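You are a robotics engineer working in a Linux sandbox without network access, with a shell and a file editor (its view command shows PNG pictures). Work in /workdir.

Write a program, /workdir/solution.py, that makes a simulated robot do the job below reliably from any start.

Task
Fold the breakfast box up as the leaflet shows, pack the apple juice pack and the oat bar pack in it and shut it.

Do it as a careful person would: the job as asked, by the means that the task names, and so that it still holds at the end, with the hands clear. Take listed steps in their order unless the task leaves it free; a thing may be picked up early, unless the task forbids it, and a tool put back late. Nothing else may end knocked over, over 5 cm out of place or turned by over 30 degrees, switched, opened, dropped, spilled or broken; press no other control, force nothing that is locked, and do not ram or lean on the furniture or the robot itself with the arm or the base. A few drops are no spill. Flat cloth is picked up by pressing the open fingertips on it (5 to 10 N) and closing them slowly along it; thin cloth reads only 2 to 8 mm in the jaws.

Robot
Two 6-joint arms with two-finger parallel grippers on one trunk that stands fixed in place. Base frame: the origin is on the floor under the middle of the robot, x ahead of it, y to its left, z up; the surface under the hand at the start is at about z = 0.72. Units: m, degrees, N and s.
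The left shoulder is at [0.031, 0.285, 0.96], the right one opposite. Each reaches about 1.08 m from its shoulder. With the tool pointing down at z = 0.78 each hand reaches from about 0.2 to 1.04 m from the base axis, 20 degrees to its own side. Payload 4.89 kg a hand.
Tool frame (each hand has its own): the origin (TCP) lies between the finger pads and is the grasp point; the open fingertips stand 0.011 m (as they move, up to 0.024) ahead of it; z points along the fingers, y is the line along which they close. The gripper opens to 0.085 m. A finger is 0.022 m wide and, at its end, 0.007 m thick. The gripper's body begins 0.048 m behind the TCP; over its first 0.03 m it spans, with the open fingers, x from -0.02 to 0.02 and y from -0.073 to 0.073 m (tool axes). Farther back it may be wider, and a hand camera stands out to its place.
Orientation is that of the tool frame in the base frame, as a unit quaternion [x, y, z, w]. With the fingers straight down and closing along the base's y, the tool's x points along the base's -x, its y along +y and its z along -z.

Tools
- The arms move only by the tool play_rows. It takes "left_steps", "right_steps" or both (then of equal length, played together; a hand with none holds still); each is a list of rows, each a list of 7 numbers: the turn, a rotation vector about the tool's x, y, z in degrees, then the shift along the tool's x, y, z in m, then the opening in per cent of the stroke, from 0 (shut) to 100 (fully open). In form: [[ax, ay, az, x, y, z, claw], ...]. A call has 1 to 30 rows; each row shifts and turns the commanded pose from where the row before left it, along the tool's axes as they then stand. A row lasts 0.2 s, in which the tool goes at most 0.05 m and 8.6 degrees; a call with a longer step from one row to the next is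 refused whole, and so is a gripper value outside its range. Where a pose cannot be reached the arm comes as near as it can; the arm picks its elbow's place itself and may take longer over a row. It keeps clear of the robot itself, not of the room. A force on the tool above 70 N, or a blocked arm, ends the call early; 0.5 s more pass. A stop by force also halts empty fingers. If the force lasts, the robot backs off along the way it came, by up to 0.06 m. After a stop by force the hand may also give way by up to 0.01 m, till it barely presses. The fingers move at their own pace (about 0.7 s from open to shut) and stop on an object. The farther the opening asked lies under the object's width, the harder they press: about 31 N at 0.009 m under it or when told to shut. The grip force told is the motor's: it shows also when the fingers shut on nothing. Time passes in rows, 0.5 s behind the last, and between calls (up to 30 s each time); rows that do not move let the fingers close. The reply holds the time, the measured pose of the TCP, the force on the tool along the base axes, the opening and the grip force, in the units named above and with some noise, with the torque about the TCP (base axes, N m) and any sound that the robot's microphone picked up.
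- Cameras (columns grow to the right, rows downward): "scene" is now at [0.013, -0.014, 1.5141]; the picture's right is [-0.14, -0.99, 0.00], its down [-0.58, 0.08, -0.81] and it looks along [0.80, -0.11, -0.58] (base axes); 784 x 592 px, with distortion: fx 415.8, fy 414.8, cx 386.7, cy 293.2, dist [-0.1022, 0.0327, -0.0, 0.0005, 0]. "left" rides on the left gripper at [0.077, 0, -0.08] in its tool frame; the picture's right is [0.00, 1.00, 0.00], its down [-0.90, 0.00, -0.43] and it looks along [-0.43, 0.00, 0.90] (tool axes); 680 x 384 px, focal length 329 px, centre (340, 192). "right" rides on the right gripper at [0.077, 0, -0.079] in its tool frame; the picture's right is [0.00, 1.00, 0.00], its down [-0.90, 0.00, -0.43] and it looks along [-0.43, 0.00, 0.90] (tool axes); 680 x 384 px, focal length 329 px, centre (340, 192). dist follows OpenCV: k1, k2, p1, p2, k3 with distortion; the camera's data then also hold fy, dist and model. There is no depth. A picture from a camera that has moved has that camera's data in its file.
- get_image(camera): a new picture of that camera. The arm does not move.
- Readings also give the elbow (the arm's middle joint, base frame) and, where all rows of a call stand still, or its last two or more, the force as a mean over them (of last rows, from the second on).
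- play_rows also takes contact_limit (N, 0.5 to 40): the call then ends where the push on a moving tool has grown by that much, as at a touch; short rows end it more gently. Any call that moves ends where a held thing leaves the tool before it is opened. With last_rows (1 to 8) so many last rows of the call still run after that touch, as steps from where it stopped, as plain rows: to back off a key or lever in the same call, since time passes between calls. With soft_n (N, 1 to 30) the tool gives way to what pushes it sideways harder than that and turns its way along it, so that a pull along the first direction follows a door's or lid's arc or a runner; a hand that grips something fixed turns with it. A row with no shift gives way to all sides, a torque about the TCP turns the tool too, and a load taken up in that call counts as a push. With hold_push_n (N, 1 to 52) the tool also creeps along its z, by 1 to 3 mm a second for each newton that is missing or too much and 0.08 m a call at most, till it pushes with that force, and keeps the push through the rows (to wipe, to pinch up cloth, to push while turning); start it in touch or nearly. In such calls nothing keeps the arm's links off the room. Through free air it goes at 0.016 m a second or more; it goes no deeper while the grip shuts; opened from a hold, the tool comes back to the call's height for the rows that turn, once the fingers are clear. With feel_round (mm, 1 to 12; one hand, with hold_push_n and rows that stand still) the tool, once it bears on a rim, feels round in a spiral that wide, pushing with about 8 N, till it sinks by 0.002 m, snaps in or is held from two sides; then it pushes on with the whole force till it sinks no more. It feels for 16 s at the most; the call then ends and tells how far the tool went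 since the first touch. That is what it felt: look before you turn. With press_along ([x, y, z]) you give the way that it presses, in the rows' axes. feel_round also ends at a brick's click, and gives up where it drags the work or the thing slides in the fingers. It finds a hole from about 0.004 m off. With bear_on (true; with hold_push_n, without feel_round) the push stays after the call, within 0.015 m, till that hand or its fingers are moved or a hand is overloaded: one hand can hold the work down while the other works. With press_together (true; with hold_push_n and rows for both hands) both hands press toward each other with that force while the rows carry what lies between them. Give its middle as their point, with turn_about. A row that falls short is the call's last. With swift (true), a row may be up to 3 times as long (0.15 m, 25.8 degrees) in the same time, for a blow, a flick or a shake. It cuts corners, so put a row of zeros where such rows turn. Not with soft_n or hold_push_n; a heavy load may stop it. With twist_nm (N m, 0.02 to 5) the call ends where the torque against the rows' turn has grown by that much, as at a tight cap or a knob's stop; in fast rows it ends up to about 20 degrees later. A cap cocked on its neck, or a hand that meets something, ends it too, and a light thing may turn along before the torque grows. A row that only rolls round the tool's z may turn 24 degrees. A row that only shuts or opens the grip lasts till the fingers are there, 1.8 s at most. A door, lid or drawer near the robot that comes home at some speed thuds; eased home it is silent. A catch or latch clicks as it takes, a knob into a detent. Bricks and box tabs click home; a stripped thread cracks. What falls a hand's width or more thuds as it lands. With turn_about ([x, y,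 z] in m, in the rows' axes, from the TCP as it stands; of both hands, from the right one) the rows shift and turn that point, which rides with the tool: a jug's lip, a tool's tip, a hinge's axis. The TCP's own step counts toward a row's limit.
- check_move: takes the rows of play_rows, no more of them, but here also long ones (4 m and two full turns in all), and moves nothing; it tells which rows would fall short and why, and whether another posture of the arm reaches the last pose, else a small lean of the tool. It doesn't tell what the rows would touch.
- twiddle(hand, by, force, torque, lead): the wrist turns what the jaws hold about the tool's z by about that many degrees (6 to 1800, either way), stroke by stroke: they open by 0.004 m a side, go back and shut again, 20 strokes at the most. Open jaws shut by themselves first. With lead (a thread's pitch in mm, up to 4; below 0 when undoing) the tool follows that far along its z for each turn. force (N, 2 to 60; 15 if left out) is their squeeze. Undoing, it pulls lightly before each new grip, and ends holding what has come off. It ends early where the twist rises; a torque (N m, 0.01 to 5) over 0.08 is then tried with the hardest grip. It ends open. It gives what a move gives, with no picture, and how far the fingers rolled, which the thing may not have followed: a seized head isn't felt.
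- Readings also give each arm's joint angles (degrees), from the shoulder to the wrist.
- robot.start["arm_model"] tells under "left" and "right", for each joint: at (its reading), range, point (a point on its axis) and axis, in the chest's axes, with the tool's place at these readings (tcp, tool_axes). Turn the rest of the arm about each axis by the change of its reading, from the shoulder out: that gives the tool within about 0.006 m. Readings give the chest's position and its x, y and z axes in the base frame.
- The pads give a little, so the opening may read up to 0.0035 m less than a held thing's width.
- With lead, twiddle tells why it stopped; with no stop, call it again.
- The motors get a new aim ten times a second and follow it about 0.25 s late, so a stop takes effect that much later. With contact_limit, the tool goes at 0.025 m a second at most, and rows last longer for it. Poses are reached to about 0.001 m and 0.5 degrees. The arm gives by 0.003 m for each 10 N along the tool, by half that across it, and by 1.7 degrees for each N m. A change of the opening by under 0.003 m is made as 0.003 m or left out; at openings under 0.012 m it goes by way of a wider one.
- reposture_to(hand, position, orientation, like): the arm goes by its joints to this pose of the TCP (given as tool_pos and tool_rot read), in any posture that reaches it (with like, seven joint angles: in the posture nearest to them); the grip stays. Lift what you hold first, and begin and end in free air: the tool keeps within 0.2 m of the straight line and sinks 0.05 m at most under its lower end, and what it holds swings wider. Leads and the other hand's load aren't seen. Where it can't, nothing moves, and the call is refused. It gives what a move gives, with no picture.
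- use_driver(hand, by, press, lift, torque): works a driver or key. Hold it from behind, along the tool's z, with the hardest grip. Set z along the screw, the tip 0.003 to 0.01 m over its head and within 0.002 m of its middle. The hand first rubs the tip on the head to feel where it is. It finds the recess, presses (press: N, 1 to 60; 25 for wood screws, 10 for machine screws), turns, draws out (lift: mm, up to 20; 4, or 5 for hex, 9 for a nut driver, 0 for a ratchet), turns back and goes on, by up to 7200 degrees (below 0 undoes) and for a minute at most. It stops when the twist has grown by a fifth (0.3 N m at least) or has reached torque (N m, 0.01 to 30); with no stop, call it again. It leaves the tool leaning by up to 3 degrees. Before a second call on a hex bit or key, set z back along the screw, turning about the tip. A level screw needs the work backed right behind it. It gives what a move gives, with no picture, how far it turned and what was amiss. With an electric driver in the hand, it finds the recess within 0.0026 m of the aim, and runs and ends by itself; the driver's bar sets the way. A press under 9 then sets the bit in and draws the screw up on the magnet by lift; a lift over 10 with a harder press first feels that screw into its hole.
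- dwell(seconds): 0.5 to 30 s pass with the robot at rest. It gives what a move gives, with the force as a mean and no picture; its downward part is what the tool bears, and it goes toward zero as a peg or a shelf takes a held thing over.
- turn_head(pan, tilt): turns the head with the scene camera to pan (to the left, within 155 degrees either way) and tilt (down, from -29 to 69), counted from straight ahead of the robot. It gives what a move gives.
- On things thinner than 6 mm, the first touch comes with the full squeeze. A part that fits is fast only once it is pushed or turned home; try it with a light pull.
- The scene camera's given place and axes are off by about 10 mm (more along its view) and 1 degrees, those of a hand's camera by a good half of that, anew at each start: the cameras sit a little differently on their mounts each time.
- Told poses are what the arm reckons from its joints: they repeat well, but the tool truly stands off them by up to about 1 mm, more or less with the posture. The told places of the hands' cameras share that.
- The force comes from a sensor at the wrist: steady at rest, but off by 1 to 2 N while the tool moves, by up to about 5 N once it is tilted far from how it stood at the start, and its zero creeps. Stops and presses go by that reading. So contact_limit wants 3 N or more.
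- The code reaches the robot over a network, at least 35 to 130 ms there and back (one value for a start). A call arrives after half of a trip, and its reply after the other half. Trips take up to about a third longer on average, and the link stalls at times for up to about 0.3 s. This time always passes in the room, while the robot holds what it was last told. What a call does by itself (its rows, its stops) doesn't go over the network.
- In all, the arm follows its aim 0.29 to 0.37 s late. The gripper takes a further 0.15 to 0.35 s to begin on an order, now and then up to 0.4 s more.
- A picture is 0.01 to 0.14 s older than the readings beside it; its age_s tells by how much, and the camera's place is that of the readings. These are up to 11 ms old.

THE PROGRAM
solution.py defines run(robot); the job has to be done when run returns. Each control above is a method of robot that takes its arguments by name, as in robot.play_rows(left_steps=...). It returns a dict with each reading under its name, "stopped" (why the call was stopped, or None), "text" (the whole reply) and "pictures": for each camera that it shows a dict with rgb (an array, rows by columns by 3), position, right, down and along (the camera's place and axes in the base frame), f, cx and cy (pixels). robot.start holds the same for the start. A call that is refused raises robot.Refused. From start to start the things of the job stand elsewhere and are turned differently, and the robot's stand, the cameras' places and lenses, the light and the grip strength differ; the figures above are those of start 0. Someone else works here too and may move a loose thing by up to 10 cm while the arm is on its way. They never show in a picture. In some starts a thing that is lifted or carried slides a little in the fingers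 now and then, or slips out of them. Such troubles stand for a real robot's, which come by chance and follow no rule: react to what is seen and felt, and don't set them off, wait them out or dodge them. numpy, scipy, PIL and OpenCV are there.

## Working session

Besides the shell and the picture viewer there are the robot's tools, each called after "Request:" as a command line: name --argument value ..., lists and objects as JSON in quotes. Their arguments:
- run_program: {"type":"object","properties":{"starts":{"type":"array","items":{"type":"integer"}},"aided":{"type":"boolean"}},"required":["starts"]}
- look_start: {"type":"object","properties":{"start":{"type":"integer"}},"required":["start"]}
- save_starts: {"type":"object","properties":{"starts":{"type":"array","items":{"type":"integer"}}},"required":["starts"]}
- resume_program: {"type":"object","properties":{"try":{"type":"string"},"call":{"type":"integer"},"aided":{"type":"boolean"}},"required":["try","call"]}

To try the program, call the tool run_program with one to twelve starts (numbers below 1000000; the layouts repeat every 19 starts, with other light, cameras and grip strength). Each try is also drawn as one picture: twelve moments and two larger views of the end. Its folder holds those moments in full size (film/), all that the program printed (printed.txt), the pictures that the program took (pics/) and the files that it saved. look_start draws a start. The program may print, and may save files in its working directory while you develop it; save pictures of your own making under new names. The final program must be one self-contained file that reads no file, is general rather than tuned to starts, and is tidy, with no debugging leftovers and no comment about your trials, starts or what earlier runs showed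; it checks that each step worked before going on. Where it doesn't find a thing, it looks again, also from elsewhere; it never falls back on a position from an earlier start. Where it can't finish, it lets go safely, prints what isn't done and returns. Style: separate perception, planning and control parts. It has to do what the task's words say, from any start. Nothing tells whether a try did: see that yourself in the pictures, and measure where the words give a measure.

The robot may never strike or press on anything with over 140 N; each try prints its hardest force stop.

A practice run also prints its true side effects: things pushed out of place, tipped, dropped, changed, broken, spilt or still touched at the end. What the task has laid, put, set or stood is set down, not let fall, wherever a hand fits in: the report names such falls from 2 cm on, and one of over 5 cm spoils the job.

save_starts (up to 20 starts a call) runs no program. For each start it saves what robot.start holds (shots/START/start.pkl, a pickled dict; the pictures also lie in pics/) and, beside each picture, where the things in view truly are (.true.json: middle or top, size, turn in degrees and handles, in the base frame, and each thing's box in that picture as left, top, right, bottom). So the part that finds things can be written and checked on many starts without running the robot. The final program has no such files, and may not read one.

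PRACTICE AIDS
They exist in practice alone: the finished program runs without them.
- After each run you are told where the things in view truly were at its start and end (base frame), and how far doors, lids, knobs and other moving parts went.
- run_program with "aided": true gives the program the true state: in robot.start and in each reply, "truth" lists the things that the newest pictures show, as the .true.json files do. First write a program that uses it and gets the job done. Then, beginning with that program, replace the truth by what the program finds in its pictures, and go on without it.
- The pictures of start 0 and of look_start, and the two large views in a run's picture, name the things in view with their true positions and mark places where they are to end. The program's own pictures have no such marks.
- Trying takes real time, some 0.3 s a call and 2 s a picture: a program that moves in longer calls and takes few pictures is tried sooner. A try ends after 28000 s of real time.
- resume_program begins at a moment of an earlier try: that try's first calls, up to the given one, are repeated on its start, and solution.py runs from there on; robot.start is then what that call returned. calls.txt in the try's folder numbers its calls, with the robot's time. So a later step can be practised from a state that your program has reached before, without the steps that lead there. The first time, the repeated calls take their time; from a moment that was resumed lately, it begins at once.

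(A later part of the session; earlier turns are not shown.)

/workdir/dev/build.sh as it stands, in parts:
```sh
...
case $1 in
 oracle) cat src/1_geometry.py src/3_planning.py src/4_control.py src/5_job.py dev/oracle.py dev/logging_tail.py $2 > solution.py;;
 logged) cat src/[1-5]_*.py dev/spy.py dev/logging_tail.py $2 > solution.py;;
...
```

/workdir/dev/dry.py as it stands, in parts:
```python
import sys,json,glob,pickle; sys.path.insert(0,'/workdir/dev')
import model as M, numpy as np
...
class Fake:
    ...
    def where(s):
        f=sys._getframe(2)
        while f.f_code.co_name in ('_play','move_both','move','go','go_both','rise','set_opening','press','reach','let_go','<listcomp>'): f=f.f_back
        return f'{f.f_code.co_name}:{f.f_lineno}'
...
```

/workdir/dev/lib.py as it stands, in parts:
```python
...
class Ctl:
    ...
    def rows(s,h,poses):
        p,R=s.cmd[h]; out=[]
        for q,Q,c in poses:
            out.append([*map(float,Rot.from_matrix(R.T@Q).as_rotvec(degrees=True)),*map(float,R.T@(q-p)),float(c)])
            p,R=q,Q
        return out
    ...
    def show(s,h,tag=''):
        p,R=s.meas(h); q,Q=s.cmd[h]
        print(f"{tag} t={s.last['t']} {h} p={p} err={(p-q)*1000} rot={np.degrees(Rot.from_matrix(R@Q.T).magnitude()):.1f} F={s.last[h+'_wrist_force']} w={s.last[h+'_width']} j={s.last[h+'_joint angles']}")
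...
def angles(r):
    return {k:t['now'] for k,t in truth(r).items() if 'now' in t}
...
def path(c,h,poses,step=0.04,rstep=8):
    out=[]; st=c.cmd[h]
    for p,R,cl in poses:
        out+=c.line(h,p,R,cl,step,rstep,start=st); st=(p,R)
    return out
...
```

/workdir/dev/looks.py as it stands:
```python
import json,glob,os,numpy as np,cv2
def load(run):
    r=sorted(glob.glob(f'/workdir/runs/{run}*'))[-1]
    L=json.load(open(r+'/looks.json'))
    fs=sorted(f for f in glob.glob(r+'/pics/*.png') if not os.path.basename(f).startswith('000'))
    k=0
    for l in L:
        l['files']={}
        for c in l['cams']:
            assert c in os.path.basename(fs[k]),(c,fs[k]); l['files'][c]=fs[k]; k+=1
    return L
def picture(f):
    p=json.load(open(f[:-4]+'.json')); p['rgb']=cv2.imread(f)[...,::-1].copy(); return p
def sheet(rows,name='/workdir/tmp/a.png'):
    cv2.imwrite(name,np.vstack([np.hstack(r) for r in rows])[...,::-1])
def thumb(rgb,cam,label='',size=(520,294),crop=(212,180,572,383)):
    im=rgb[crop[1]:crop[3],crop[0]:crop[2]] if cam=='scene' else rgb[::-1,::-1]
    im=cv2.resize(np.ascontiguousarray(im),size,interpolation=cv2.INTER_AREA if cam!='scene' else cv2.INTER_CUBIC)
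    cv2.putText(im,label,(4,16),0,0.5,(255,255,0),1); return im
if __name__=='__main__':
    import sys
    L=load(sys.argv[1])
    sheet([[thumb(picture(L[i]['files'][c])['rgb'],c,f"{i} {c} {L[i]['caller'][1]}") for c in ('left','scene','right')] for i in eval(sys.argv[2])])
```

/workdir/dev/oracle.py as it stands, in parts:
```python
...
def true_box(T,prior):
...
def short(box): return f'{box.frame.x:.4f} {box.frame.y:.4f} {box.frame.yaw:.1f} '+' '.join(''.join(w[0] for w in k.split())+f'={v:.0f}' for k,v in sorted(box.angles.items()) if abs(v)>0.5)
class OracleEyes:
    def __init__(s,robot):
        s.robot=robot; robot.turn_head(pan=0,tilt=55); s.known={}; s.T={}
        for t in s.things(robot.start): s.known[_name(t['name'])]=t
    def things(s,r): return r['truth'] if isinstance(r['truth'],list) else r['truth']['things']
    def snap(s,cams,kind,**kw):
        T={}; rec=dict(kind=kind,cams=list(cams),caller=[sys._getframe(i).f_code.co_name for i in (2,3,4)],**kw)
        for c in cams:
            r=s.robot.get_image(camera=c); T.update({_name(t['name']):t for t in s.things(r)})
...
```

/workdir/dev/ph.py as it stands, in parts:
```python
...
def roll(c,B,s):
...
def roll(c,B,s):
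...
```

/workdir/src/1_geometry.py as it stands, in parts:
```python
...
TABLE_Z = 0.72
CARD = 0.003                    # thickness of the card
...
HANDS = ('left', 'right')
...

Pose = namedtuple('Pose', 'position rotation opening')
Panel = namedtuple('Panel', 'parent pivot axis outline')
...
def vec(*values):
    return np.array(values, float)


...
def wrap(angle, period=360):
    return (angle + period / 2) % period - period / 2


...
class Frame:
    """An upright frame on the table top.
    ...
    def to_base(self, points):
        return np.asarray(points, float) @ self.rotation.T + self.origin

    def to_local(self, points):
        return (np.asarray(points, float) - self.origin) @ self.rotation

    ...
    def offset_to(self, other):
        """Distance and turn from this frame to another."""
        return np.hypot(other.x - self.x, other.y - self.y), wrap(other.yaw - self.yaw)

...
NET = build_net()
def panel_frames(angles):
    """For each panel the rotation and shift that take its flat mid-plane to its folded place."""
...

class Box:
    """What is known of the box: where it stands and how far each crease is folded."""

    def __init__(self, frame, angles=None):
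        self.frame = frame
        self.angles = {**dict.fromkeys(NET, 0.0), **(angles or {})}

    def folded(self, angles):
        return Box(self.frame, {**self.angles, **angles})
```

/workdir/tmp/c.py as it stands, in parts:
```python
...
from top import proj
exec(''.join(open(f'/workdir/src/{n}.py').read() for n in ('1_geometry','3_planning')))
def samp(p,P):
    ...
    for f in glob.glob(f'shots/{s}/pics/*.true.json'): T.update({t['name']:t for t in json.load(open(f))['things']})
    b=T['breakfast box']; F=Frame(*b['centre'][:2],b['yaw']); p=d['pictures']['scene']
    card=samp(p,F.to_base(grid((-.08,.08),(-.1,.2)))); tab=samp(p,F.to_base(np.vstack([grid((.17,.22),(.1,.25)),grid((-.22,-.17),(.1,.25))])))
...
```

```bash
cd /workdir; python3 - <<'E'
g=open('src/1_geometry.py').read()
a=g.index("class Box:")
g=g[:a]+'''def carried_by(crease):
    """The panels that move when a crease is folded."""
    return [crease] + [name for child, panel in NET.items() if panel.parent == crease
                       for name in carried_by(child)]


class Box:
    """What is known of the box: where it stands, how far each crease is folded, and which can swing."""

    def __init__(self, frame, angles=None, loose=()):
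        self.frame = frame
        self.angles = {**dict.fromkeys(NET, 0.0), **(angles or {})}
        self.loose = tuple(name for name in NET if name in loose)

    def at(self, frame):
        return Box(frame, self.angles, self.loose)

    def folded(self, angles):
        return Box(self.frame, {**self.angles, **angles}, (*self.loose, *angles))

    def locked(self, creases):
        return Box(self.frame, {**self.angles, **dict.fromkeys(creases, 90.0)}, set(self.loose) - set(creases))

    def panels(self):
        """For each panel the rotation and shift that take its flat mid-plane to the base frame."""
        return {name: (self.frame.rotation @ rotation, self.frame.to_base(shift))
                for name, (rotation, shift) in panel_frames(self.angles).items()}

    def faces(self):
        return [NET[name].outline @ rotation.T[:2] + shift for name, (rotation, shift) in self.panels().items()]
'''
open('src/1_geometry.py','w').write(g)
E
cat > src/2_perception.py <<'E'


# ======================================================================================
# Perception
# ======================================================================================

CAMERAS = ('scene', 'left', 'right')
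MOUNT_ERROR = np.repeat([0.012, 0.02, 0.007, 0.012, 0.007, 0.012], 3)   # m and rad, camera by camera
NEAR = 0.01
PLAN_CORNER = vec(0.2, -0.7)        # the table as seen from above: rows along x, columns along y
PLAN_PITCH = 0.004
PLAN_POINTS = np.dstack([*np.mgrid[:300, :350] * PLAN_PITCH + PLAN_CORNER[:, None, None],
                         np.full((300, 350), TABLE_Z)])

Palette = namedtuple('Palette', 'gains card_warmth')


def warmth(rgb):
    """How much redder than blue a colour is, whatever its brightness."""
    return (rgb[..., 0] - rgb[..., 2]) / (rgb[..., 0] + 10)


class View:
    """A picture without distortion, white-balanced on the grey table."""

    def __init__(self, picture, palette=None):
        self.focal = vec(picture['f'], picture.get('fy', picture['f']))
        self.centre = vec(picture['cx'], picture['cy'])
        self.told_position = vec(*picture['position'])
        self.told_axes = np.array([picture['right'], picture['down'], picture['along']], float)
        self.mount(np.zeros(6))
        rgb = np.asarray(picture['rgb'], np.float32)
        if picture.get('dist') is not None:
            matrix = np.vstack([np.column_stack([np.diag(self.focal), self.centre]), (0, 0, 1)])
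            rgb = cv2.undistort(rgb, matrix, vec(*picture['dist']))
        rgb = cv2.GaussianBlur(rgb, (0, 0), 0.7)
        self.palette = palette or self._learn_palette(rgb)
        self.rgb = rgb * self.palette.gains
        self.hue, self.saturation, self.value = cv2.split(cv2.cvtColor(self.rgb, cv2.COLOR_RGB2HSV))
        self.tint = self.rgb[..., 0] - self.rgb[..., 2]
        self.card = (warmth(self.rgb) > 0.68 * self.palette.card_warmth) & (self.hue > 15) & (self.hue < 55)
        arm_like = (self.value < 75) | ((self.hue > 180) & (self.hue < 230) & (self.saturation > 0.25))
        self.evidence = np.where(self.card, 1, np.where(arm_like, -0.2, -1)).astype(np.float32)

    def _learn_palette(self, rgb):
        colours = self.sample(rgb, self.project(PLAN_POINTS[90:180, 75:275])).reshape(-1, 3)
        colours = colours[colours.min(axis=1) > 45]
        table = np.median(colours[warmth(colours) < np.percentile(warmth(colours), 15) + 0.08], axis=0)
        gains = (table.mean() / table).astype(np.float32)
        warm = warmth(colours * gains)
        return Palette(gains, np.median(warm[warm > 0.24]) if (warm > 0.24).mean() > 0.05 else 0.38)

    def mount(self, error):
        """Takes out a shift and a turn of the camera on its mount, both in its own axes."""
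        self.position = self.told_position + error[:3] @ self.told_axes
        self.axes = Rotation.from_rotvec(error[3:]).as_matrix().T @ self.told_axes

    def to_camera(self, points):
        return (points - self.position) @ self.axes.T

    def project(self, points):
        """Pixels of points; those behind the camera fall outside the picture."""
        seen = self.to_camera(points)
        ahead = seen[..., 2:] > NEAR
        return np.where(ahead, seen[..., :2] / np.where(ahead, seen[..., 2:], 1) * self.focal + self.centre, -1e4)

    def on_level(self, pixels, height):
        """The points at a height over the table that pixels show."""
        rays = np.column_stack([(pixels - self.centre) / self.focal, np.ones(len(pixels))]) @ self.axes
        return self.position + rays * (TABLE_Z + height - self.position[2]) / np.minimum(rays[:, 2:], -0.01)

    def shows(self, pixels, margin=0):
        return np.all((pixels >= margin) & (pixels < vec(*self.card.shape[::-1]) - 1 - margin), axis=-1)

    @staticmethod
    def sample(image, pixels):
        """The image at a table of pixels, and zero outside it."""
        return cv2.remap(np.asarray(image, np.float32), np.clip(pixels, -9, 9999).astype(np.float32), None,
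                         cv2.INTER_LINEAR)

    def silhouette(self, faces):
        """The pixels that convex faces cover."""
        mask = np.zeros(self.card.shape, np.uint8)
        for face in faces:
            corners = self._ahead(self.to_camera(face))
            if len(corners):
                pixels = corners[:, :2] / corners[:, 2:] * self.focal + self.centre
                cv2.fillPoly(mask, [np.round(pixels * 16).astype(np.int32)], 1, shift=4)
        return mask

    @staticmethod
    def _ahead(corners):
        """The part of a face that lies ahead of the camera."""
        if corners[:, 2].min() > NEAR:
            return corners
        kept = []
        for one, other in zip(corners, np.roll(corners, -1, axis=0)):
            if one[2] > NEAR:
                kept.append(one)
            if (one[2] > NEAR) != (other[2] > NEAR):
                kept.append(one + (other - one) * (NEAR - one[2]) / (other[2] - one[2]))
        return np.array(kept)


# ---- The box: a coarse search by its area, then a fit of its outline

def sample_outlines(pitch=0.004):
    """Points along the edges of the flat panels, with the way along each edge and the panel's number."""
    points, ways, owners = [], [], []
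    for number, panel in enumerate(NET.values()):
        for start, end in zip(panel.outline, np.roll(panel.outline, -1, axis=0)):
            length = np.linalg.norm(end - start)
            for share in (np.arange(round(length / pitch)) + 0.5) / max(1, round(length / pitch)):
                points.append((*(start + share * (end - start)), 0))
                ways.append((*(end - start) / length, 0))
                owners.append(number)
    return np.array(points), np.array(ways), np.array(owners)


OUTLINE, OUTLINE_WAY, OUTLINE_OWNER = sample_outlines()
MOVES_WITH = {crease: np.isin(list(NET), carried_by(crease)) for crease in NET}


def agreement(box, views):
    """The area of card that the box would cover in the views, less the area of background (m^2)."""
    faces = box.faces()
    return sum(float((view.evidence * view.silhouette(faces)).sum())
               * (max(0.2, np.linalg.norm(box.frame.origin - view.position)) / view.focal[0]) ** 2
               for view in views)


def search_table(box, view, swings, distance):
    """The box at the place and turn, within the given bounds, that agree best with a view."""
    pixels = view.project(PLAN_POINTS)
    evidence = view.sample(view.evidence, pixels)
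    found = []
    for swing in swings:
        turned = Frame(box.frame.x, box.frame.y, box.frame.yaw + swing)
        shape = view.sample(view.silhouette(box.at(turned).faces()), pixels)
        left, top, width, height = cv2.boundingRect((shape > 0).astype(np.uint8))
        scores = cv2.matchTemplate(evidence, shape[top:top + height, left:left + width], cv2.TM_CCORR)
        dx, dy = (np.indices(scores.shape) - vec(top, left)[:, None, None]) * PLAN_PITCH
        best = np.argmax(np.where(np.hypot(dx, dy) <= distance, scores, -np.inf))
        found.append((scores.flat[best], turned.x + dx.flat[best], turned.y + dy.flat[best], turned.yaw))
    return box.at(Frame(*max(found)[1:]))


def search_crease(box, crease, views):
    """The box with a crease at the angle that agrees best with the views, or as it is if none shows."""
    def merit(angle):
        return agreement(box.folded({crease: angle}), views) - 4e-6 * abs(angle - box.angles[crease])

    return box.folded({crease: max((box.angles[crease], *range(-40, 111, 10)), key=merit)})


def card_edges(view, pixels, normals, reaches):
    """How far along each normal the card ends (pixels); NaN where it does not within reach."""
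    steps = np.arange(-int(reaches.max()) - 4, int(reaches.max()) + 5)
    lines = pixels[:, None] + normals[:, None] * steps[:, None]
    along = (normals[:, ::-1] * (-1, 1))[:, None]
    tint, one_side, other_side = (view.sample(view.tint, lines + along * shift) for shift in (0, -1, 1))
    card = view.sample(view.card, lines) > 0.5
    fall = tint[:, 1:-3] - tint[:, 3:-1]
    before, here, after = fall[:, :-2], fall[:, 1:-1], fall[:, 2:]
    ends = (card[:, :-6] & ~card[:, 6:] & view.shows(lines[:, 3:-3], 4) & (here > 4)
            & (here >= before) & (here > after) & (abs(one_side - other_side)[:, 3:-3] < 0.6 * here))
    offsets = steps[3:-3] + 0.5 * (after - before) / np.maximum(2 * here - before - after, 1e-6)
    offsets = np.where(ends & (abs(offsets) < reaches[:, None]), offsets, np.inf)
    nearest = offsets[np.arange(len(pixels)), abs(offsets).argmin(axis=1)]
    return np.where(np.isfinite(nearest), nearest, np.nan)


def outline_matches(box, view, reach):
    """Points of the box's silhouette, the ways out of it, how far the card ends from there, and their panels."""
    panels = list(box.panels().values())
    rotations = np.array([rotation for rotation, _ in panels])[OUTLINE_OWNER]
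    points = np.einsum('nij,nj->ni', rotations, OUTLINE) + np.array([shift for _, shift in panels])[OUTLINE_OWNER]
    facing = np.sign(np.sum(rotations[..., 2] * (view.position - points), axis=1, keepdims=True))
    points += facing * rotations[..., 2] * CARD / 2
    outward = facing * np.cross(np.einsum('nij,nj->ni', rotations, OUTLINE_WAY), view.position - points)
    outward /= np.linalg.norm(outward, axis=1, keepdims=True)
    pixels = view.project(points)
    normals = (outward @ view.axes.T)[:, :2]
    scale = view.focal[0] / np.maximum(view.to_camera(points)[:, 2], NEAR) / np.linalg.norm(normals, axis=1)
    normals /= np.linalg.norm(normals, axis=1, keepdims=True)
    beyond = pixels + normals * (2 + 0.002 * scale)[:, None]
    free = view.sample(view.silhouette(box.faces()), beyond[None])[0] == 0
    chosen = np.flatnonzero(free & view.shows(pixels, 2))
    gaps = np.full(len(points), np.nan)
    if len(chosen):
        gaps[chosen] = card_edges(view, pixels[chosen], normals[chosen],
                                  np.clip(reach * scale[chosen], 2, 80)) / scale[chosen]
    kept = np.isfinite(gaps)
    return points[kept], outward[kept], gaps[kept], scale[kept], OUTLINE_OWNER[kept]


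def outline_equations(box, view, reach):
    """How the gaps between silhouette and card change with the box's place, its creases and the camera."""
    points, outward, gaps, scale, owners = outline_matches(box, view, reach)
    panels = box.panels()

    def by_turn(axis, pivot):
        return np.cross(points - pivot, outward) @ axis

    columns = [outward[:, 0], outward[:, 1], by_turn(vec(0, 0, 1), box.frame.origin)]
    for crease in box.loose:
        rotation, shift = panels[crease]
        columns.append(by_turn(rotation @ NET[crease].axis, rotation @ NET[crease].pivot + shift)
                       * MOVES_WITH[crease][owners])
    by_camera = -np.hstack([outward @ view.axes.T, np.cross(points - view.position, outward) @ view.axes.T])
    noise = np.hypot(0.0005, 0.4 / scale)
    weights = (3 * noise) ** -2 / (1 + (gaps / np.maximum(noise, reach / 4)) ** 2)
    return np.column_stack(columns), by_camera, gaps, weights


Mounts = namedtuple('Mounts', 'errors information')
Fit = namedtuple('Fit', 'box mounts support')


def fit_outline(start, views, mounts, reaches=(0.024, 0.016, 0.01, 0.006, 0.004, 0.003, 0.003)):
    """Fits the box's place, its loose creases and the cameras' mounts to the card's edges."""
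    count = 3 + len(start.loose)
    prior = np.zeros((count + len(MOUNT_ERROR),) * 2)
    prior[:count, :count] = np.diag(vec(0.02, 0.02, 0.1, *[0.1] * len(start.loose)) ** -2)
    prior[count:, count:] = mounts.information
    change = np.zeros(len(prior))
    box = start
    for reach in reaches:
        information, pull, support = prior.copy(), -prior @ change, 0
        for number, view in enumerate(views):
            part = slice(6 * number, 6 * number + 6)
            view.mount((mounts.errors + change[count:])[part])
            by_box, by_camera, gaps, weights = outline_equations(box, view, reach)
            slopes = np.zeros((len(gaps), len(prior)))
            slopes[:, :count], slopes[:, count:][:, part] = by_box, by_camera
            information += slopes.T * weights @ slopes
            pull += slopes.T * weights @ gaps
            support += len(gaps)
        change += np.linalg.solve(information, pull)
        frame = Frame(*(vec(start.frame.x, start.frame.y, start.frame.yaw) + change[:3] * (1, 1, 180 / np.pi)))
        box = start.at(frame).folded({crease: start.angles[crease] + np.degrees(angle)
                                      for crease, angle in zip(start.loose, change[3:])})
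    learnt = Mounts(mounts.errors + change[count:], np.linalg.inv(np.linalg.inv(information)[count:, count:]))
    return Fit(box, learnt, support)


class Eyes:
    """Takes the pictures and keeps what has been learnt about the cameras."""

    def __init__(self, robot):
        self.robot = robot
        self.mounts = Mounts(np.zeros(len(MOUNT_ERROR)), np.diag(MOUNT_ERROR ** -2))
        self.palettes = {}
        self.views = {}
        robot.turn_head(pan=0, tilt=55)

    def view(self, camera):
        view = View(self.robot.get_image(camera=camera)['pictures'][camera], self.palettes.get(camera))
        view.mount(self.mounts.errors.reshape(-1, 6)[CAMERAS.index(camera)])
        self.palettes[camera], self.views[camera] = view.palette, view
        return view

    def find_blank(self):
        view = self.view('scene')
        box = search_table(Box(Frame(0.7, 0, 0)), view, range(-180, 180, 4), np.inf)
        return fit_outline(box, [view], self.mounts).box

    def locate(self, expected, unsure=(), calibrate=False):
        views = [self.view(camera) for camera in CAMERAS]
        reaches = (0.04, 0.03, 0.024, 0.016, 0.01, 0.006, 0.004, 0.003, 0.003)[0 if calibrate else 2:]
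        fit = fit_outline(expected, views, self.mounts, reaches)
        self.fit = fit
        if calibrate:
            self.mounts = fit.mounts
        return fit.box
E
cat > dev/replay.py <<'E'
import sys,time,re as _re; sys.path.insert(0,'/workdir/dev')
from looks import *
def code():
    G={}; exec(compile(''.join(open(f'/workdir/src/{n}.py').read() for n in ('1_geometry','2_perception','3_planning')),'sol','exec'),G)
    o=open('/workdir/dev/oracle.py').read(); exec(o[:o.index('class OracleEyes')],G); return G
globals().update({k:v for k,v in code().items() if not k.startswith('__')})
class Tape:
    def __init__(s): s.l=None
    def turn_head(s,**k): pass
    def get_image(s,camera): return {'pictures':{camera:picture(s.l['files'][camera])}}
def overlay(view,cam,box,label='',extra=None):
    im=np.clip(view.rgb,0,255).astype(np.uint8); k=3 if cam=='scene' else 1
    im=cv2.resize(im,None,fx=k,fy=k,interpolation=cv2.INTER_CUBIC)
    m=view.silhouette(box.faces()); 
    for c in cv2.findContours(m,cv2.RETR_LIST,cv2.CHAIN_APPROX_NONE)[0]:
        for u,v in c[::2,0]: im[v*k+k//2,u*k+k//2]=(0,0,255)
    P,o,g,sc,_=outline_matches(box,view,0.003)
    for (u,v),e in zip(view.project(P),g): cv2.circle(im,(int(u*k+k/2),int(v*k+k/2)),1,(0,255,0) if abs(e)<0.001 else (255,0,0),-1)
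    return thumb(im,cam,label,crop=tuple(3*np.array((242,190,542,360))))
E
cat > dev/ev_cal.py <<'E'
from replay import *
for run in sys.argv[1:]:
    L=load(run); T=Tape(); E=Eyes(T); rows=[]
    for l in L[:4]:
        T.l=l; t0=time.time()
        box=E.find_blank() if l['kind']=='blank' else E.locate(box,calibrate=True)
        tb=true_box(l['truth'],None); f=box.frame
        print(run,l['kind'],f'{(f.x-tb.frame.x)*1e3:.1f} {(f.y-tb.frame.y)*1e3:.1f} {wrap(f.yaw-tb.frame.yaw):.2f}',l['kind']!='blank' and E.fit.support,f'{time.time()-t0:.1f}s')
        if l['kind']!='blank': rows.append([overlay(E.views[c],c,box) for c in ('left','scene','right')])
    print((E.mounts.errors.reshape(3,2,3)*[[1000],[57.3]]).round(1).reshape(3,6).tolist(),[round(float(p.card_warmth),2) for p in E.palettes.values()])
    print((np.sqrt(np.diag(np.linalg.inv(E.mounts.information))).reshape(3,2,3)*[[1000],[57.3]]).round(1).reshape(3,6).tolist())
    sheet(rows)
E
cd dev; python3 ev_cal.py 055_start18 055_start1/ 055_start4 055_start9 052_start16 2>&1 | tail -40
```

```text
055_start18 blank 668.3 -500.5 -149.43 False 0.6s
055_start18 locate 667.8 -502.3 -153.22 33 0.2s
055_start18 locate 673.8 -479.3 -152.51 46 0.2s
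055_start18 locate 690.5 -467.1 -153.45 75 0.2s
[[2.4, 3.4, -0.7, 0.0, 0.4, 0.0], [-0.6, -2.6, 0.7, 0.4, -0.0, 0.4], [0.0, 0.0, 0.0, 0.0, 0.0, 0.0]] [0.39, 0.41, 0.38]
[[11.2, 10.6, 11.2, 0.4, 0.6, 0.8], [6.6, 6.5, 6.7, 0.5, 0.4, 0.6], [7.0, 7.0, 7.0, 0.7, 0.7, 0.7]]
Traceback (most recent call last):
  File "/workdir/dev/ev_cal.py", line 3, in <module>
    L=load(run); T=Tape(); E=Eyes(T); rows=[]
  File "/workdir/dev/looks.py", line 4, in load
    L=json.load(open(r+'/looks.json'))
                ~~~~^^^^^^^^^^^^^^^^^
NotADirectoryError: [Errno 20] Not a directory: '/workdir/runs/055_start1/solution.py/looks.json'
```

```bash
cd /workdir; python3 - <<'E'
p=open('src/2_perception.py').read()
p=p.replace('''        left, top, width, height = cv2.boundingRect((shape > 0).astype(np.uint8))
''','''        shape = 2 * shape - cv2.dilate(shape, np.ones((7, 7)))
        left, top, width, height = cv2.boundingRect((shape != 0).astype(np.uint8))
''')
p=p.replace("range(-180, 180, 4), np.inf)","range(-180, 180, 4), 0.45)").replace("(self.hue > 15)","(self.hue > 18)")
open('src/2_perception.py','w').write(p)
l=open('dev/looks.py').read()
l=l.replace("r=sorted(glob.glob(f'/workdir/runs/{run}*'))[-1]","r=f'/workdir/runs/{run}'")
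open('dev/looks.py','w').write(l)
E
cd dev; python3 ev_cal.py 055_start18 055_start1 055_start4 055_start9 052_start16 2>&1 | tail -40
```

```text
055_start18 blank 5.4 9.6 0.07 False 0.7s
055_start18 locate 2.1 0.1 0.05 1055 0.2s
055_start18 locate -1.7 -1.1 -0.23 1097 0.2s
055_start18 locate 0.6 -0.9 -0.09 1084 0.2s
[[4.9, 7.3, -0.5, 0.4, 0.8, -0.6], [-0.2, 5.7, 0.5, -0.4, 0.1, 0.2], [1.9, -1.5, -12.8, -0.3, -0.0, -0.2]] [0.39, 0.41, 0.38]
[[3.3, 1.9, 1.2, 0.1, 0.2, 0.1], [0.5, 0.6, 0.3, 0.1, 0.1, 0.1], [0.5, 0.6, 0.3, 0.1, 0.1, 0.1]]
055_start1 blank 3.3 2.9 -0.00 False 0.6s
055_start1 locate -2.2 -1.0 0.13 1077 0.2s
055_start1 locate -1.5 0.4 0.22 1041 0.2s
055_start1 locate -0.4 0.0 0.08 1096 0.2s
[[2.5, 6.6, 16.1, -0.5, 0.1, 0.1], [3.3, 2.3, 1.5, 0.4, 0.1, -0.3], [0.8, -1.0, 2.8, -0.1, -0.6, 0.2]] [0.37, 0.39, 0.39]
[[2.1, 1.5, 1.1, 0.1, 0.1, 0.1], [0.5, 0.6, 0.3, 0.1, 0.1, 0.1], [0.5, 0.5, 0.2, 0.1, 0.1, 0.1]]
055_start4 blank -2.7 -0.1 0.69 False 0.5s
055_start4 locate -0.8 -3.1 -0.21 1103 0.2s
055_start4 locate -1.7 0.6 -0.07 984 0.2s
055_start4 locate 0.1 0.3 -0.07 1089 0.3s
[[-7.8, 1.0, 1.8, 0.1, 0.3, 0.6], [-4.4, 2.9, -2.1, -0.2, -0.2, -0.3], [8.7, 2.9, -5.5, 0.5, 1.0, -0.1]] [0.43, 0.41, 0.41]
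[[2.7, 2.1, 1.4, 0.1, 0.1, 0.1], [0.5, 0.5, 0.2, 0.1, 0.1, 0.1], [0.5, 0.6, 0.3, 0.1, 0.1, 0.1]]
055_start9 blank -15.1 -7.3 -0.59 False 0.6s
055_start9 locate -1.6 1.2 -0.19 1023 0.3s
055_start9 locate -1.4 0.1 -0.19 1088 0.3s
055_start9 locate 0.2 0.3 -0.07 1083 0.3s
[[-6.4, -2.3, 18.3, 0.6, 0.2, -0.9], [-2.6, 1.9, -2.0, -0.0, -0.1, -0.3], [-4.9, -1.7, -3.1, -0.0, -0.2, -0.3]] [0.37, 0.38, 0.39]
[[3.1, 1.8, 1.5, 0.1, 0.2, 0.1], [0.5, 0.6, 0.3, 0.1, 0.1, 0.1], [0.5, 0.6, 0.3, 0.1, 0.1, 0.1]]
052_start16 blank -6.4 13.6 -0.10 False 0.6s
052_start16 locate -1.5 -0.8 -0.12 1079 0.3s
052_start16 locate -2.1 -0.5 0.28 1076 0.3s
052_start16 locate -0.6 -0.7 0.04 1071 0.3s
[[8.4, 2.2, 15.7, 0.0, 1.0, -1.0], [-2.1, 1.4, 0.2, -0.0, 0.1, -0.5], [7.3, -3.4, -1.6, -0.2, -0.2, 0.2]] [0.41, 0.43, 0.37]
[[2.5, 2.0, 1.7, 0.1, 0.1, 0.1], [0.5, 0.6, 0.3, 0.1, 0.1, 0.1], [0.5, 0.6, 0.3, 0.1, 0.1, 0.1]]
```

View /workdir/tmp/a.png

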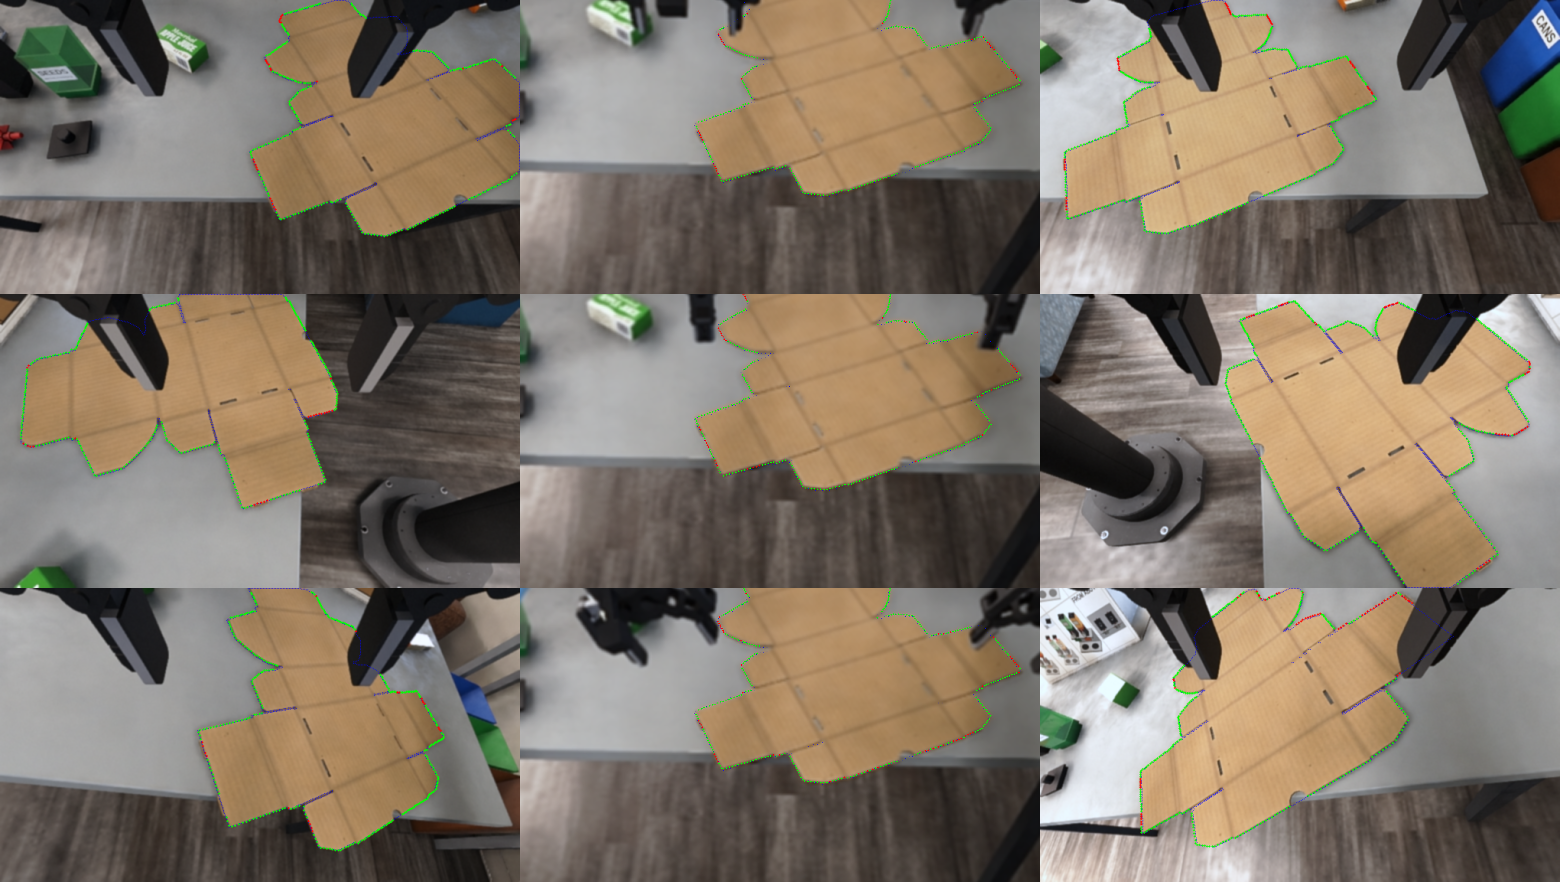

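```bash
cd /workdir; python3 - <<'E'
p=open('src/2_perception.py').read()
a=p.index("    def locate(self")
p=p[:a]+'''    def calibrate(self, blank):
        """Learns from the flat blank how the cameras sit on their mounts."""
        fit = self._track(blank, [self.view(camera) for camera in CAMERAS], (0.04, 0.03, *REACHES))
        self.mounts = fit.mounts
        return fit.box

    def locate(self, expected, unsure=()):
        """The box as it is now; the unsure creases may stand anywhere."""
        views = [self.view(camera) for camera in CAMERAS]
        fit = self._track(expected, views)
        box = fit.box
        for crease in unsure:
            box = search_crease(box, crease, views)
        if box.angles != fit.box.angles:
            fit = fit_outline(box, views, self.mounts)
        self.fit = fit
        return fit.box

    def _track(self, expected, views, reaches=REACHES):
        fits = [fit_outline(expected, views, self.mounts, reaches)]
        elsewhere = search_table(expected, views[0], range(-36, 37, 6), 0.14)
        distance, swing = fits[0].box.frame.offset_to(elsewhere.frame)
        if distance > 0.008 or abs(swing) > 5:
            fits.append(fit_outline(elsewhere, views, self.mounts, reaches))
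        return max(fits, key=lambda fit: agreement(fit.box, views))
'''
p=p.replace("Mounts = namedtuple","REACHES = (0.024, 0.016, 0.01, 0.006, 0.004, 0.003, 0.003)     # how far an edge is sought, round by round\nMounts = namedtuple")
p=p.replace("reaches=(0.024, 0.016, 0.01, 0.006, 0.004, 0.003, 0.003)):","reaches=REACHES):")
open('src/2_perception.py','w').write(p)
E
cat > dev/ev_box.py <<'E'
from replay import *
ab=lambda k:''.join(w[0] for w in k.split())
show=eval(os.environ.get('SHOW','[]')); V=os.environ.get('V')
for run in sys.argv[1:]:
    L=load(run); T=Tape(); E=Eyes(T); rows=[]; tb=None; errs=[]
    for i,l in enumerate(L):
        T.l=l; t0=time.time()
        if l['kind']=='blank': box=E.find_blank(); tb=true_box(l['truth'],None); continue
        if l['kind']!='locate': continue
        pr=Box(Frame(*l['prior'][:3]),l['prior'][3])
        folds={k:v for k,v in pr.angles.items() if abs(v-tb.angles[k])>1e-6}
        if pr.frame.offset_to(tb.frame)[0]>1e-6: box=box.at(pr.frame)
        unsure=[k for k in folds]
        if folds.get('front wall'): folds.update({'left front ear':-37,'right front ear':-37})
        if folds.get('back wall')==90: unsure=['back wall','lid']
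        if folds.get('lid')==90: unsure=['lid']
        if folds.get('back wall')==38: unsure=['back wall']
        for h in HANDS:
            if h+' outer wall' in folds: unsure=[h+' outer wall']
        box=E.calibrate(box) if l['calibrate'] else E.locate(box.folded(folds),unsure)
        tb=true_box(l['truth'],pr); f=box.frame
        e=np.r_[tb.frame.to_local(f.origin)[:2]*1e3,wrap(f.yaw-tb.frame.yaw)]
        bad={ab(k):f'{box.angles[k]:.0f}/{tb.angles[k]:.0f}' for k in NET if k in l['truth'] and abs(box.angles[k]-tb.angles[k])>4}
        if not l['calibrate']:
            errs.append(e)
            if V or abs(e[:2]).max()>1.5 or abs(e[2])>0.7 or bad: print(run,i,l['caller'][1],e.round(1),E.fit.support,*(f'{k}={v}' for k,v in bad.items()),f'{time.time()-t0:.1f}s')
        if i in show: rows.append([overlay(E.views[c],c,box,str(i)) for c in ('left','scene','right')])
        for h in HANDS:
            if h+' outer wall' in folds:
                box=box.locked([f'{h} {p}' for p in ('outer wall','wall top','inner wall','front ear','back ear')]+(['front wall','back wall'] if h=='right' else []))
    print(run,'mean',np.mean(errs,0).round(2),'sd',np.std(errs,0).round(2),'max',np.abs(errs).max(0).round(1))
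    if rows: sheet(rows)
E
sed -i 's/E.locate(box,calibrate=True)/E.calibrate(box)/; s/,l\[.kind.\]!=.blank. and E.fit.support//' dev/ev_cal.py
cd dev; python3 ev_box.py 055_start18 055_start9 & python3 ev_box.py 055_start1 055_start4 > ../tmp/o2; wait; cat ../tmp/o2
```

```text
055_start18 14 fold_back_wall [0.8 0.7 0.1] 660 lbe=-23/-40 0.4s
055_start18 19 fold_ear_pair [0.6 0.5 0. ] 778 fw=80/85 lfe=-34/-38 0.4s
055_start18 20 reach [-0.   1.1 -0.2] 963 rfe=84/91 0.3s
055_start18 21 hold_at [ 0.   0.8 -0.3] 842 rfe=81/91 0.3s
055_start18 22 fold_ear_pair [ 0.1  0.9 -0.3] 866 rfe=73/91 rbe=80/85 0.5s
055_start18 23 slide [ 0.4  0.7 -0.1] 711 fw=75/85 rfe=72/91 0.4s
055_start18 24 hold_at [-0.9 -0.3 -0.5] 662 fw=79/85 rfe=70/91 0.2s
055_start18 25 fold_side_wall [-0.6 -0.5 -0.4] 762 rfe=70/91 rbe=81/85 0.2s
055_start18 26 fold_side_wall [-0.6  0.2 -0.3] 828 fw=87/91 lfe=82/90 lbe=81/90 rfe=70/91 0.3s
055_start18 27 reach [ 0.3  1.6 -0.2] 1019 rfe=70/91 rbe=79/85 0.3s
055_start18 28 hold_at [0.6 1.3 0. ] 844 rfe=70/91 rbe=79/85 0.2s
055_start18 29 fold_side_wall [ 0.9  0.7 -0.2] 824 rfe=70/91 rbe=79/85 0.2s
055_start18 30 fold_side_wall [ 0.4  0.5 -0. ] 830 rfe=80/90 rbe=80/90 0.4s
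055_start18 49 reach [ 1.8 -0.3  0.6] 551 0.4s
055_start18 51 put_in_box [ 1.6 -0.8  0.6] 578 0.2s
055_start18 59 fold_flap [ 0.4 -2.1 -0.1] 903 0.4s
055_start18 mean [ 0.39  0.53 -0.09] sd [0.54 0.77 0.24] max [1.8 2.1 0.6]
055_start9 21 hold_at [-0.2  0.9 -0. ] 829 fw=97/93 0.3s
055_start9 25 fold_ear_pair [ 0.3  0.3 -0.2] 793 rfe=95/90 rbe=81/86 0.5s
055_start9 26 slide [0.3 0.7 0. ] 880 lbe=83/87 rfe=96/90 0.3s
055_start9 27 hold_at [-0.1  0.2 -0.1] 777 lbe=82/87 rfe=96/90 0.3s
055_start9 28 fold_side_wall [-0.4 -0.3  0.1] 768 lbe=82/87 rfe=97/90 0.3s
055_start9 29 fold_side_wall [-0.2  0.  -0.1] 806 fw=86/91 lfe=81/90 lbe=80/90 rfe=99/90 0.4s
055_start9 30 reach [-0.2  1.1 -0.2] 1035 rfe=100/90 rbe=81/86 0.2s
055_start9 31 hold_at [-0.  1. -0.] 832 rfe=99/90 rbe=82/86 0.2s
055_start9 32 fold_side_wall [ 0.2  1.5 -0. ] 830 rfe=99/90 rbe=81/86 0.3s
055_start9 33 fold_side_wall [-0.   0.9  0.1] 784 rfe=99/90 rbe=79/90 0.5s
055_start9 40 put_in_box [0.6 0.8 0.1] 567 l=-37/-33 0.3s
055_start9 41 reach [0.7 0.4 0. ] 545 l=-37/-33 0.3s
055_start9 43 put_in_box [ 0.4 -0.4  0. ] 589 l=-38/-33 0.4s
055_start9 44 pack_bar [0.3 0.5 0. ] 770 l=-39/-33 0.4s
055_start9 51 put_in_box [0.1 1.3 0.1] 613 l=-39/-33 0.3s
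055_start9 52 reach [0.5 0.3 0.5] 520 l=-38/-33 0.3s
055_start9 54 put_in_box [0.7 0.5 0.6] 556 l=-38/-33 0.2s
055_start9 58 reach [0.5 1.6 0.4] 1002 0.3s
055_start9 63 shut_lid [0.3 0.4 0.1] 747 l=101/91 lw=83/91 rw=83/90 0.3s
055_start9 mean [0.14 0.61 0.07] sd [0.34 0.53 0.2 ] max [0.9 1.6 0.6]
055_start1 18 fold_back_wall [-0.  -0.2  0.2] 681 lbe=-20/-40 0.4s
055_start1 19 hold_at [0.1 0.1 0.1] 672 lbe=-34/-40 0.3s
055_start1 22 fold_ear_pair [ 0.2 -0.5  0.3] 784 fw=80/85 lfe=-34/-38 0.5s
055_start1 23 reach [-0.1  0.2  0.1] 910 rfe=82/91 0.2s
055_start1 24 slide [0.2 0.2 0.2] 880 rfe=80/91 0.3s
055_start1 25 hold_at [ 0.3 -0.3 -0.1] 803 rfe=77/91 0.3s
055_start1 26 fold_ear_pair [ 0.2 -0.2 -0.2] 833 rfe=74/91 rbe=79/85 0.5s
055_start1 27 slide [-0.  -0.  -0.1] 897 rfe=74/91 0.3s
055_start1 28 hold_at [-0.7 -0.7 -0.3] 812 rfe=73/91 rbe=80/84 0.3s
055_start1 29 fold_side_wall [-0.6 -0.7  0.1] 811 rfe=74/91 rbe=80/84 0.3s
055_start1 30 fold_side_wall [-0.3 -0.7 -0.1] 817 fw=86/91 lfe=81/90 lbe=81/90 lwt=91/86 rfe=75/91 rbe=79/84 0.6s
055_start1 31 reach [ 0.  0. -0.] 1038 rfe=75/91 rbe=79/84 0.2s
055_start1 32 hold_at [ 0.2 -0.   0.3] 840 rfe=74/91 rbe=79/84 0.3s
055_start1 33 fold_side_wall [ 0.3 -0.   0.1] 831 rfe=74/91 rbe=79/84 0.4s
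055_start1 34 fold_side_wall [-0.2 -0.   0.1] 838 rfe=80/90 rbe=79/90 0.5s
055_start1 41 put_in_box [-0.3  0.7 -0.1] 523 l=-38/-34 0.2s
055_start1 42 reach [-0.2  0.5  0. ] 503 l=-39/-34 0.3s
055_start1 44 put_in_box [-0.5 -0.5 -0.2] 537 l=-39/-34 0.3s
055_start1 45 pack_bar [-0.6 -0.  -0. ] 763 l=-41/-34 0.4s
055_start1 52 put_in_box [ 0.3  0.2 -0.2] 583 l=-38/-34 0.3s
055_start1 53 reach [ 0.9 -0.6  0.4] 551 l=-38/-34 0.3s
055_start1 55 put_in_box [ 0.8 -0.9  0.3] 590 l=-38/-34 0.3s
055_start1 64 shut_lid [-0.3 -0.4 -0. ] 816 lw=76/90 rw=75/89 0.4s
055_start1 mean [ 0.19 -0.01  0.09] sd [0.43 0.48 0.19] max [1.2 1.4 0.4]
055_start4 16 get_under_lid [-1.7  0.3  0.1] 461 0.3s
055_start4 27 fold_ear_pair [-0.9  0.3 -0.1] 738 lbe=82/86 rbe=83/87 0.4s
055_start4 29 hold_at [-1.5 -0.2 -0.2] 721 lbe=82/86 rbe=82/87 0.3s
055_start4 30 fold_side_wall [-1.8 -0.2 -0.1] 623 l=-40/-32 lbe=81/86 rbe=82/87 0.3s
055_start4 31 fold_side_wall [-1.6 -0.4 -0.1] 775 lfe=82/90 lbe=81/90 rfe=93/88 rbe=81/87 0.4s
055_start4 32 reach [-1.  1.  0.] 961 fw=86/91 rfe=94/88 rbe=81/87 0.3s
055_start4 33 hold_at [-0.7  0.4  0.3] 769 fw=82/91 rfe=94/88 rbe=81/87 0.2s
055_start4 34 fold_side_wall [-1.   0.8  0.1] 746 rfe=94/88 rbe=81/87 0.3s
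055_start4 35 fold_side_wall [-1.  -0.2  0.1] 763 fw=82/91 rfe=96/90 rbe=80/90 0.5s
055_start4 42 put_in_box [-1.4 -0.   0. ] 516 l=-38/-33 0.4s
055_start4 43 reach [-1.7 -0.6 -0.1] 521 l=-41/-33 0.4s
055_start4 45 put_in_box [-1.6 -0.3  0. ] 539 l=-42/-33 0.3s
055_start4 46 pack_bar [-1.4  0.4 -0. ] 722 l=-43/-33 0.3s
055_start4 56 put_in_box [-0.5 -0.   0.8] 544 0.3s
055_start4 62 reach [-1.6 -1.5 -0.2] 875 0.4s
055_start4 63 shut_lid [-2.  -1.4 -0.1] 851 0.5s
055_start4 64 fold_flap [-1.4 -2.6  0.2] 873 0.6s
055_start4 65 shut_lid [-1.   0.2  0.2] 739 l=101/91 lw=82/90 rw=83/90 0.4s
055_start4 mean [-1.03  0.31  0.03] sd [0.42 0.77 0.2 ] max [2.  2.6 0.8]
```

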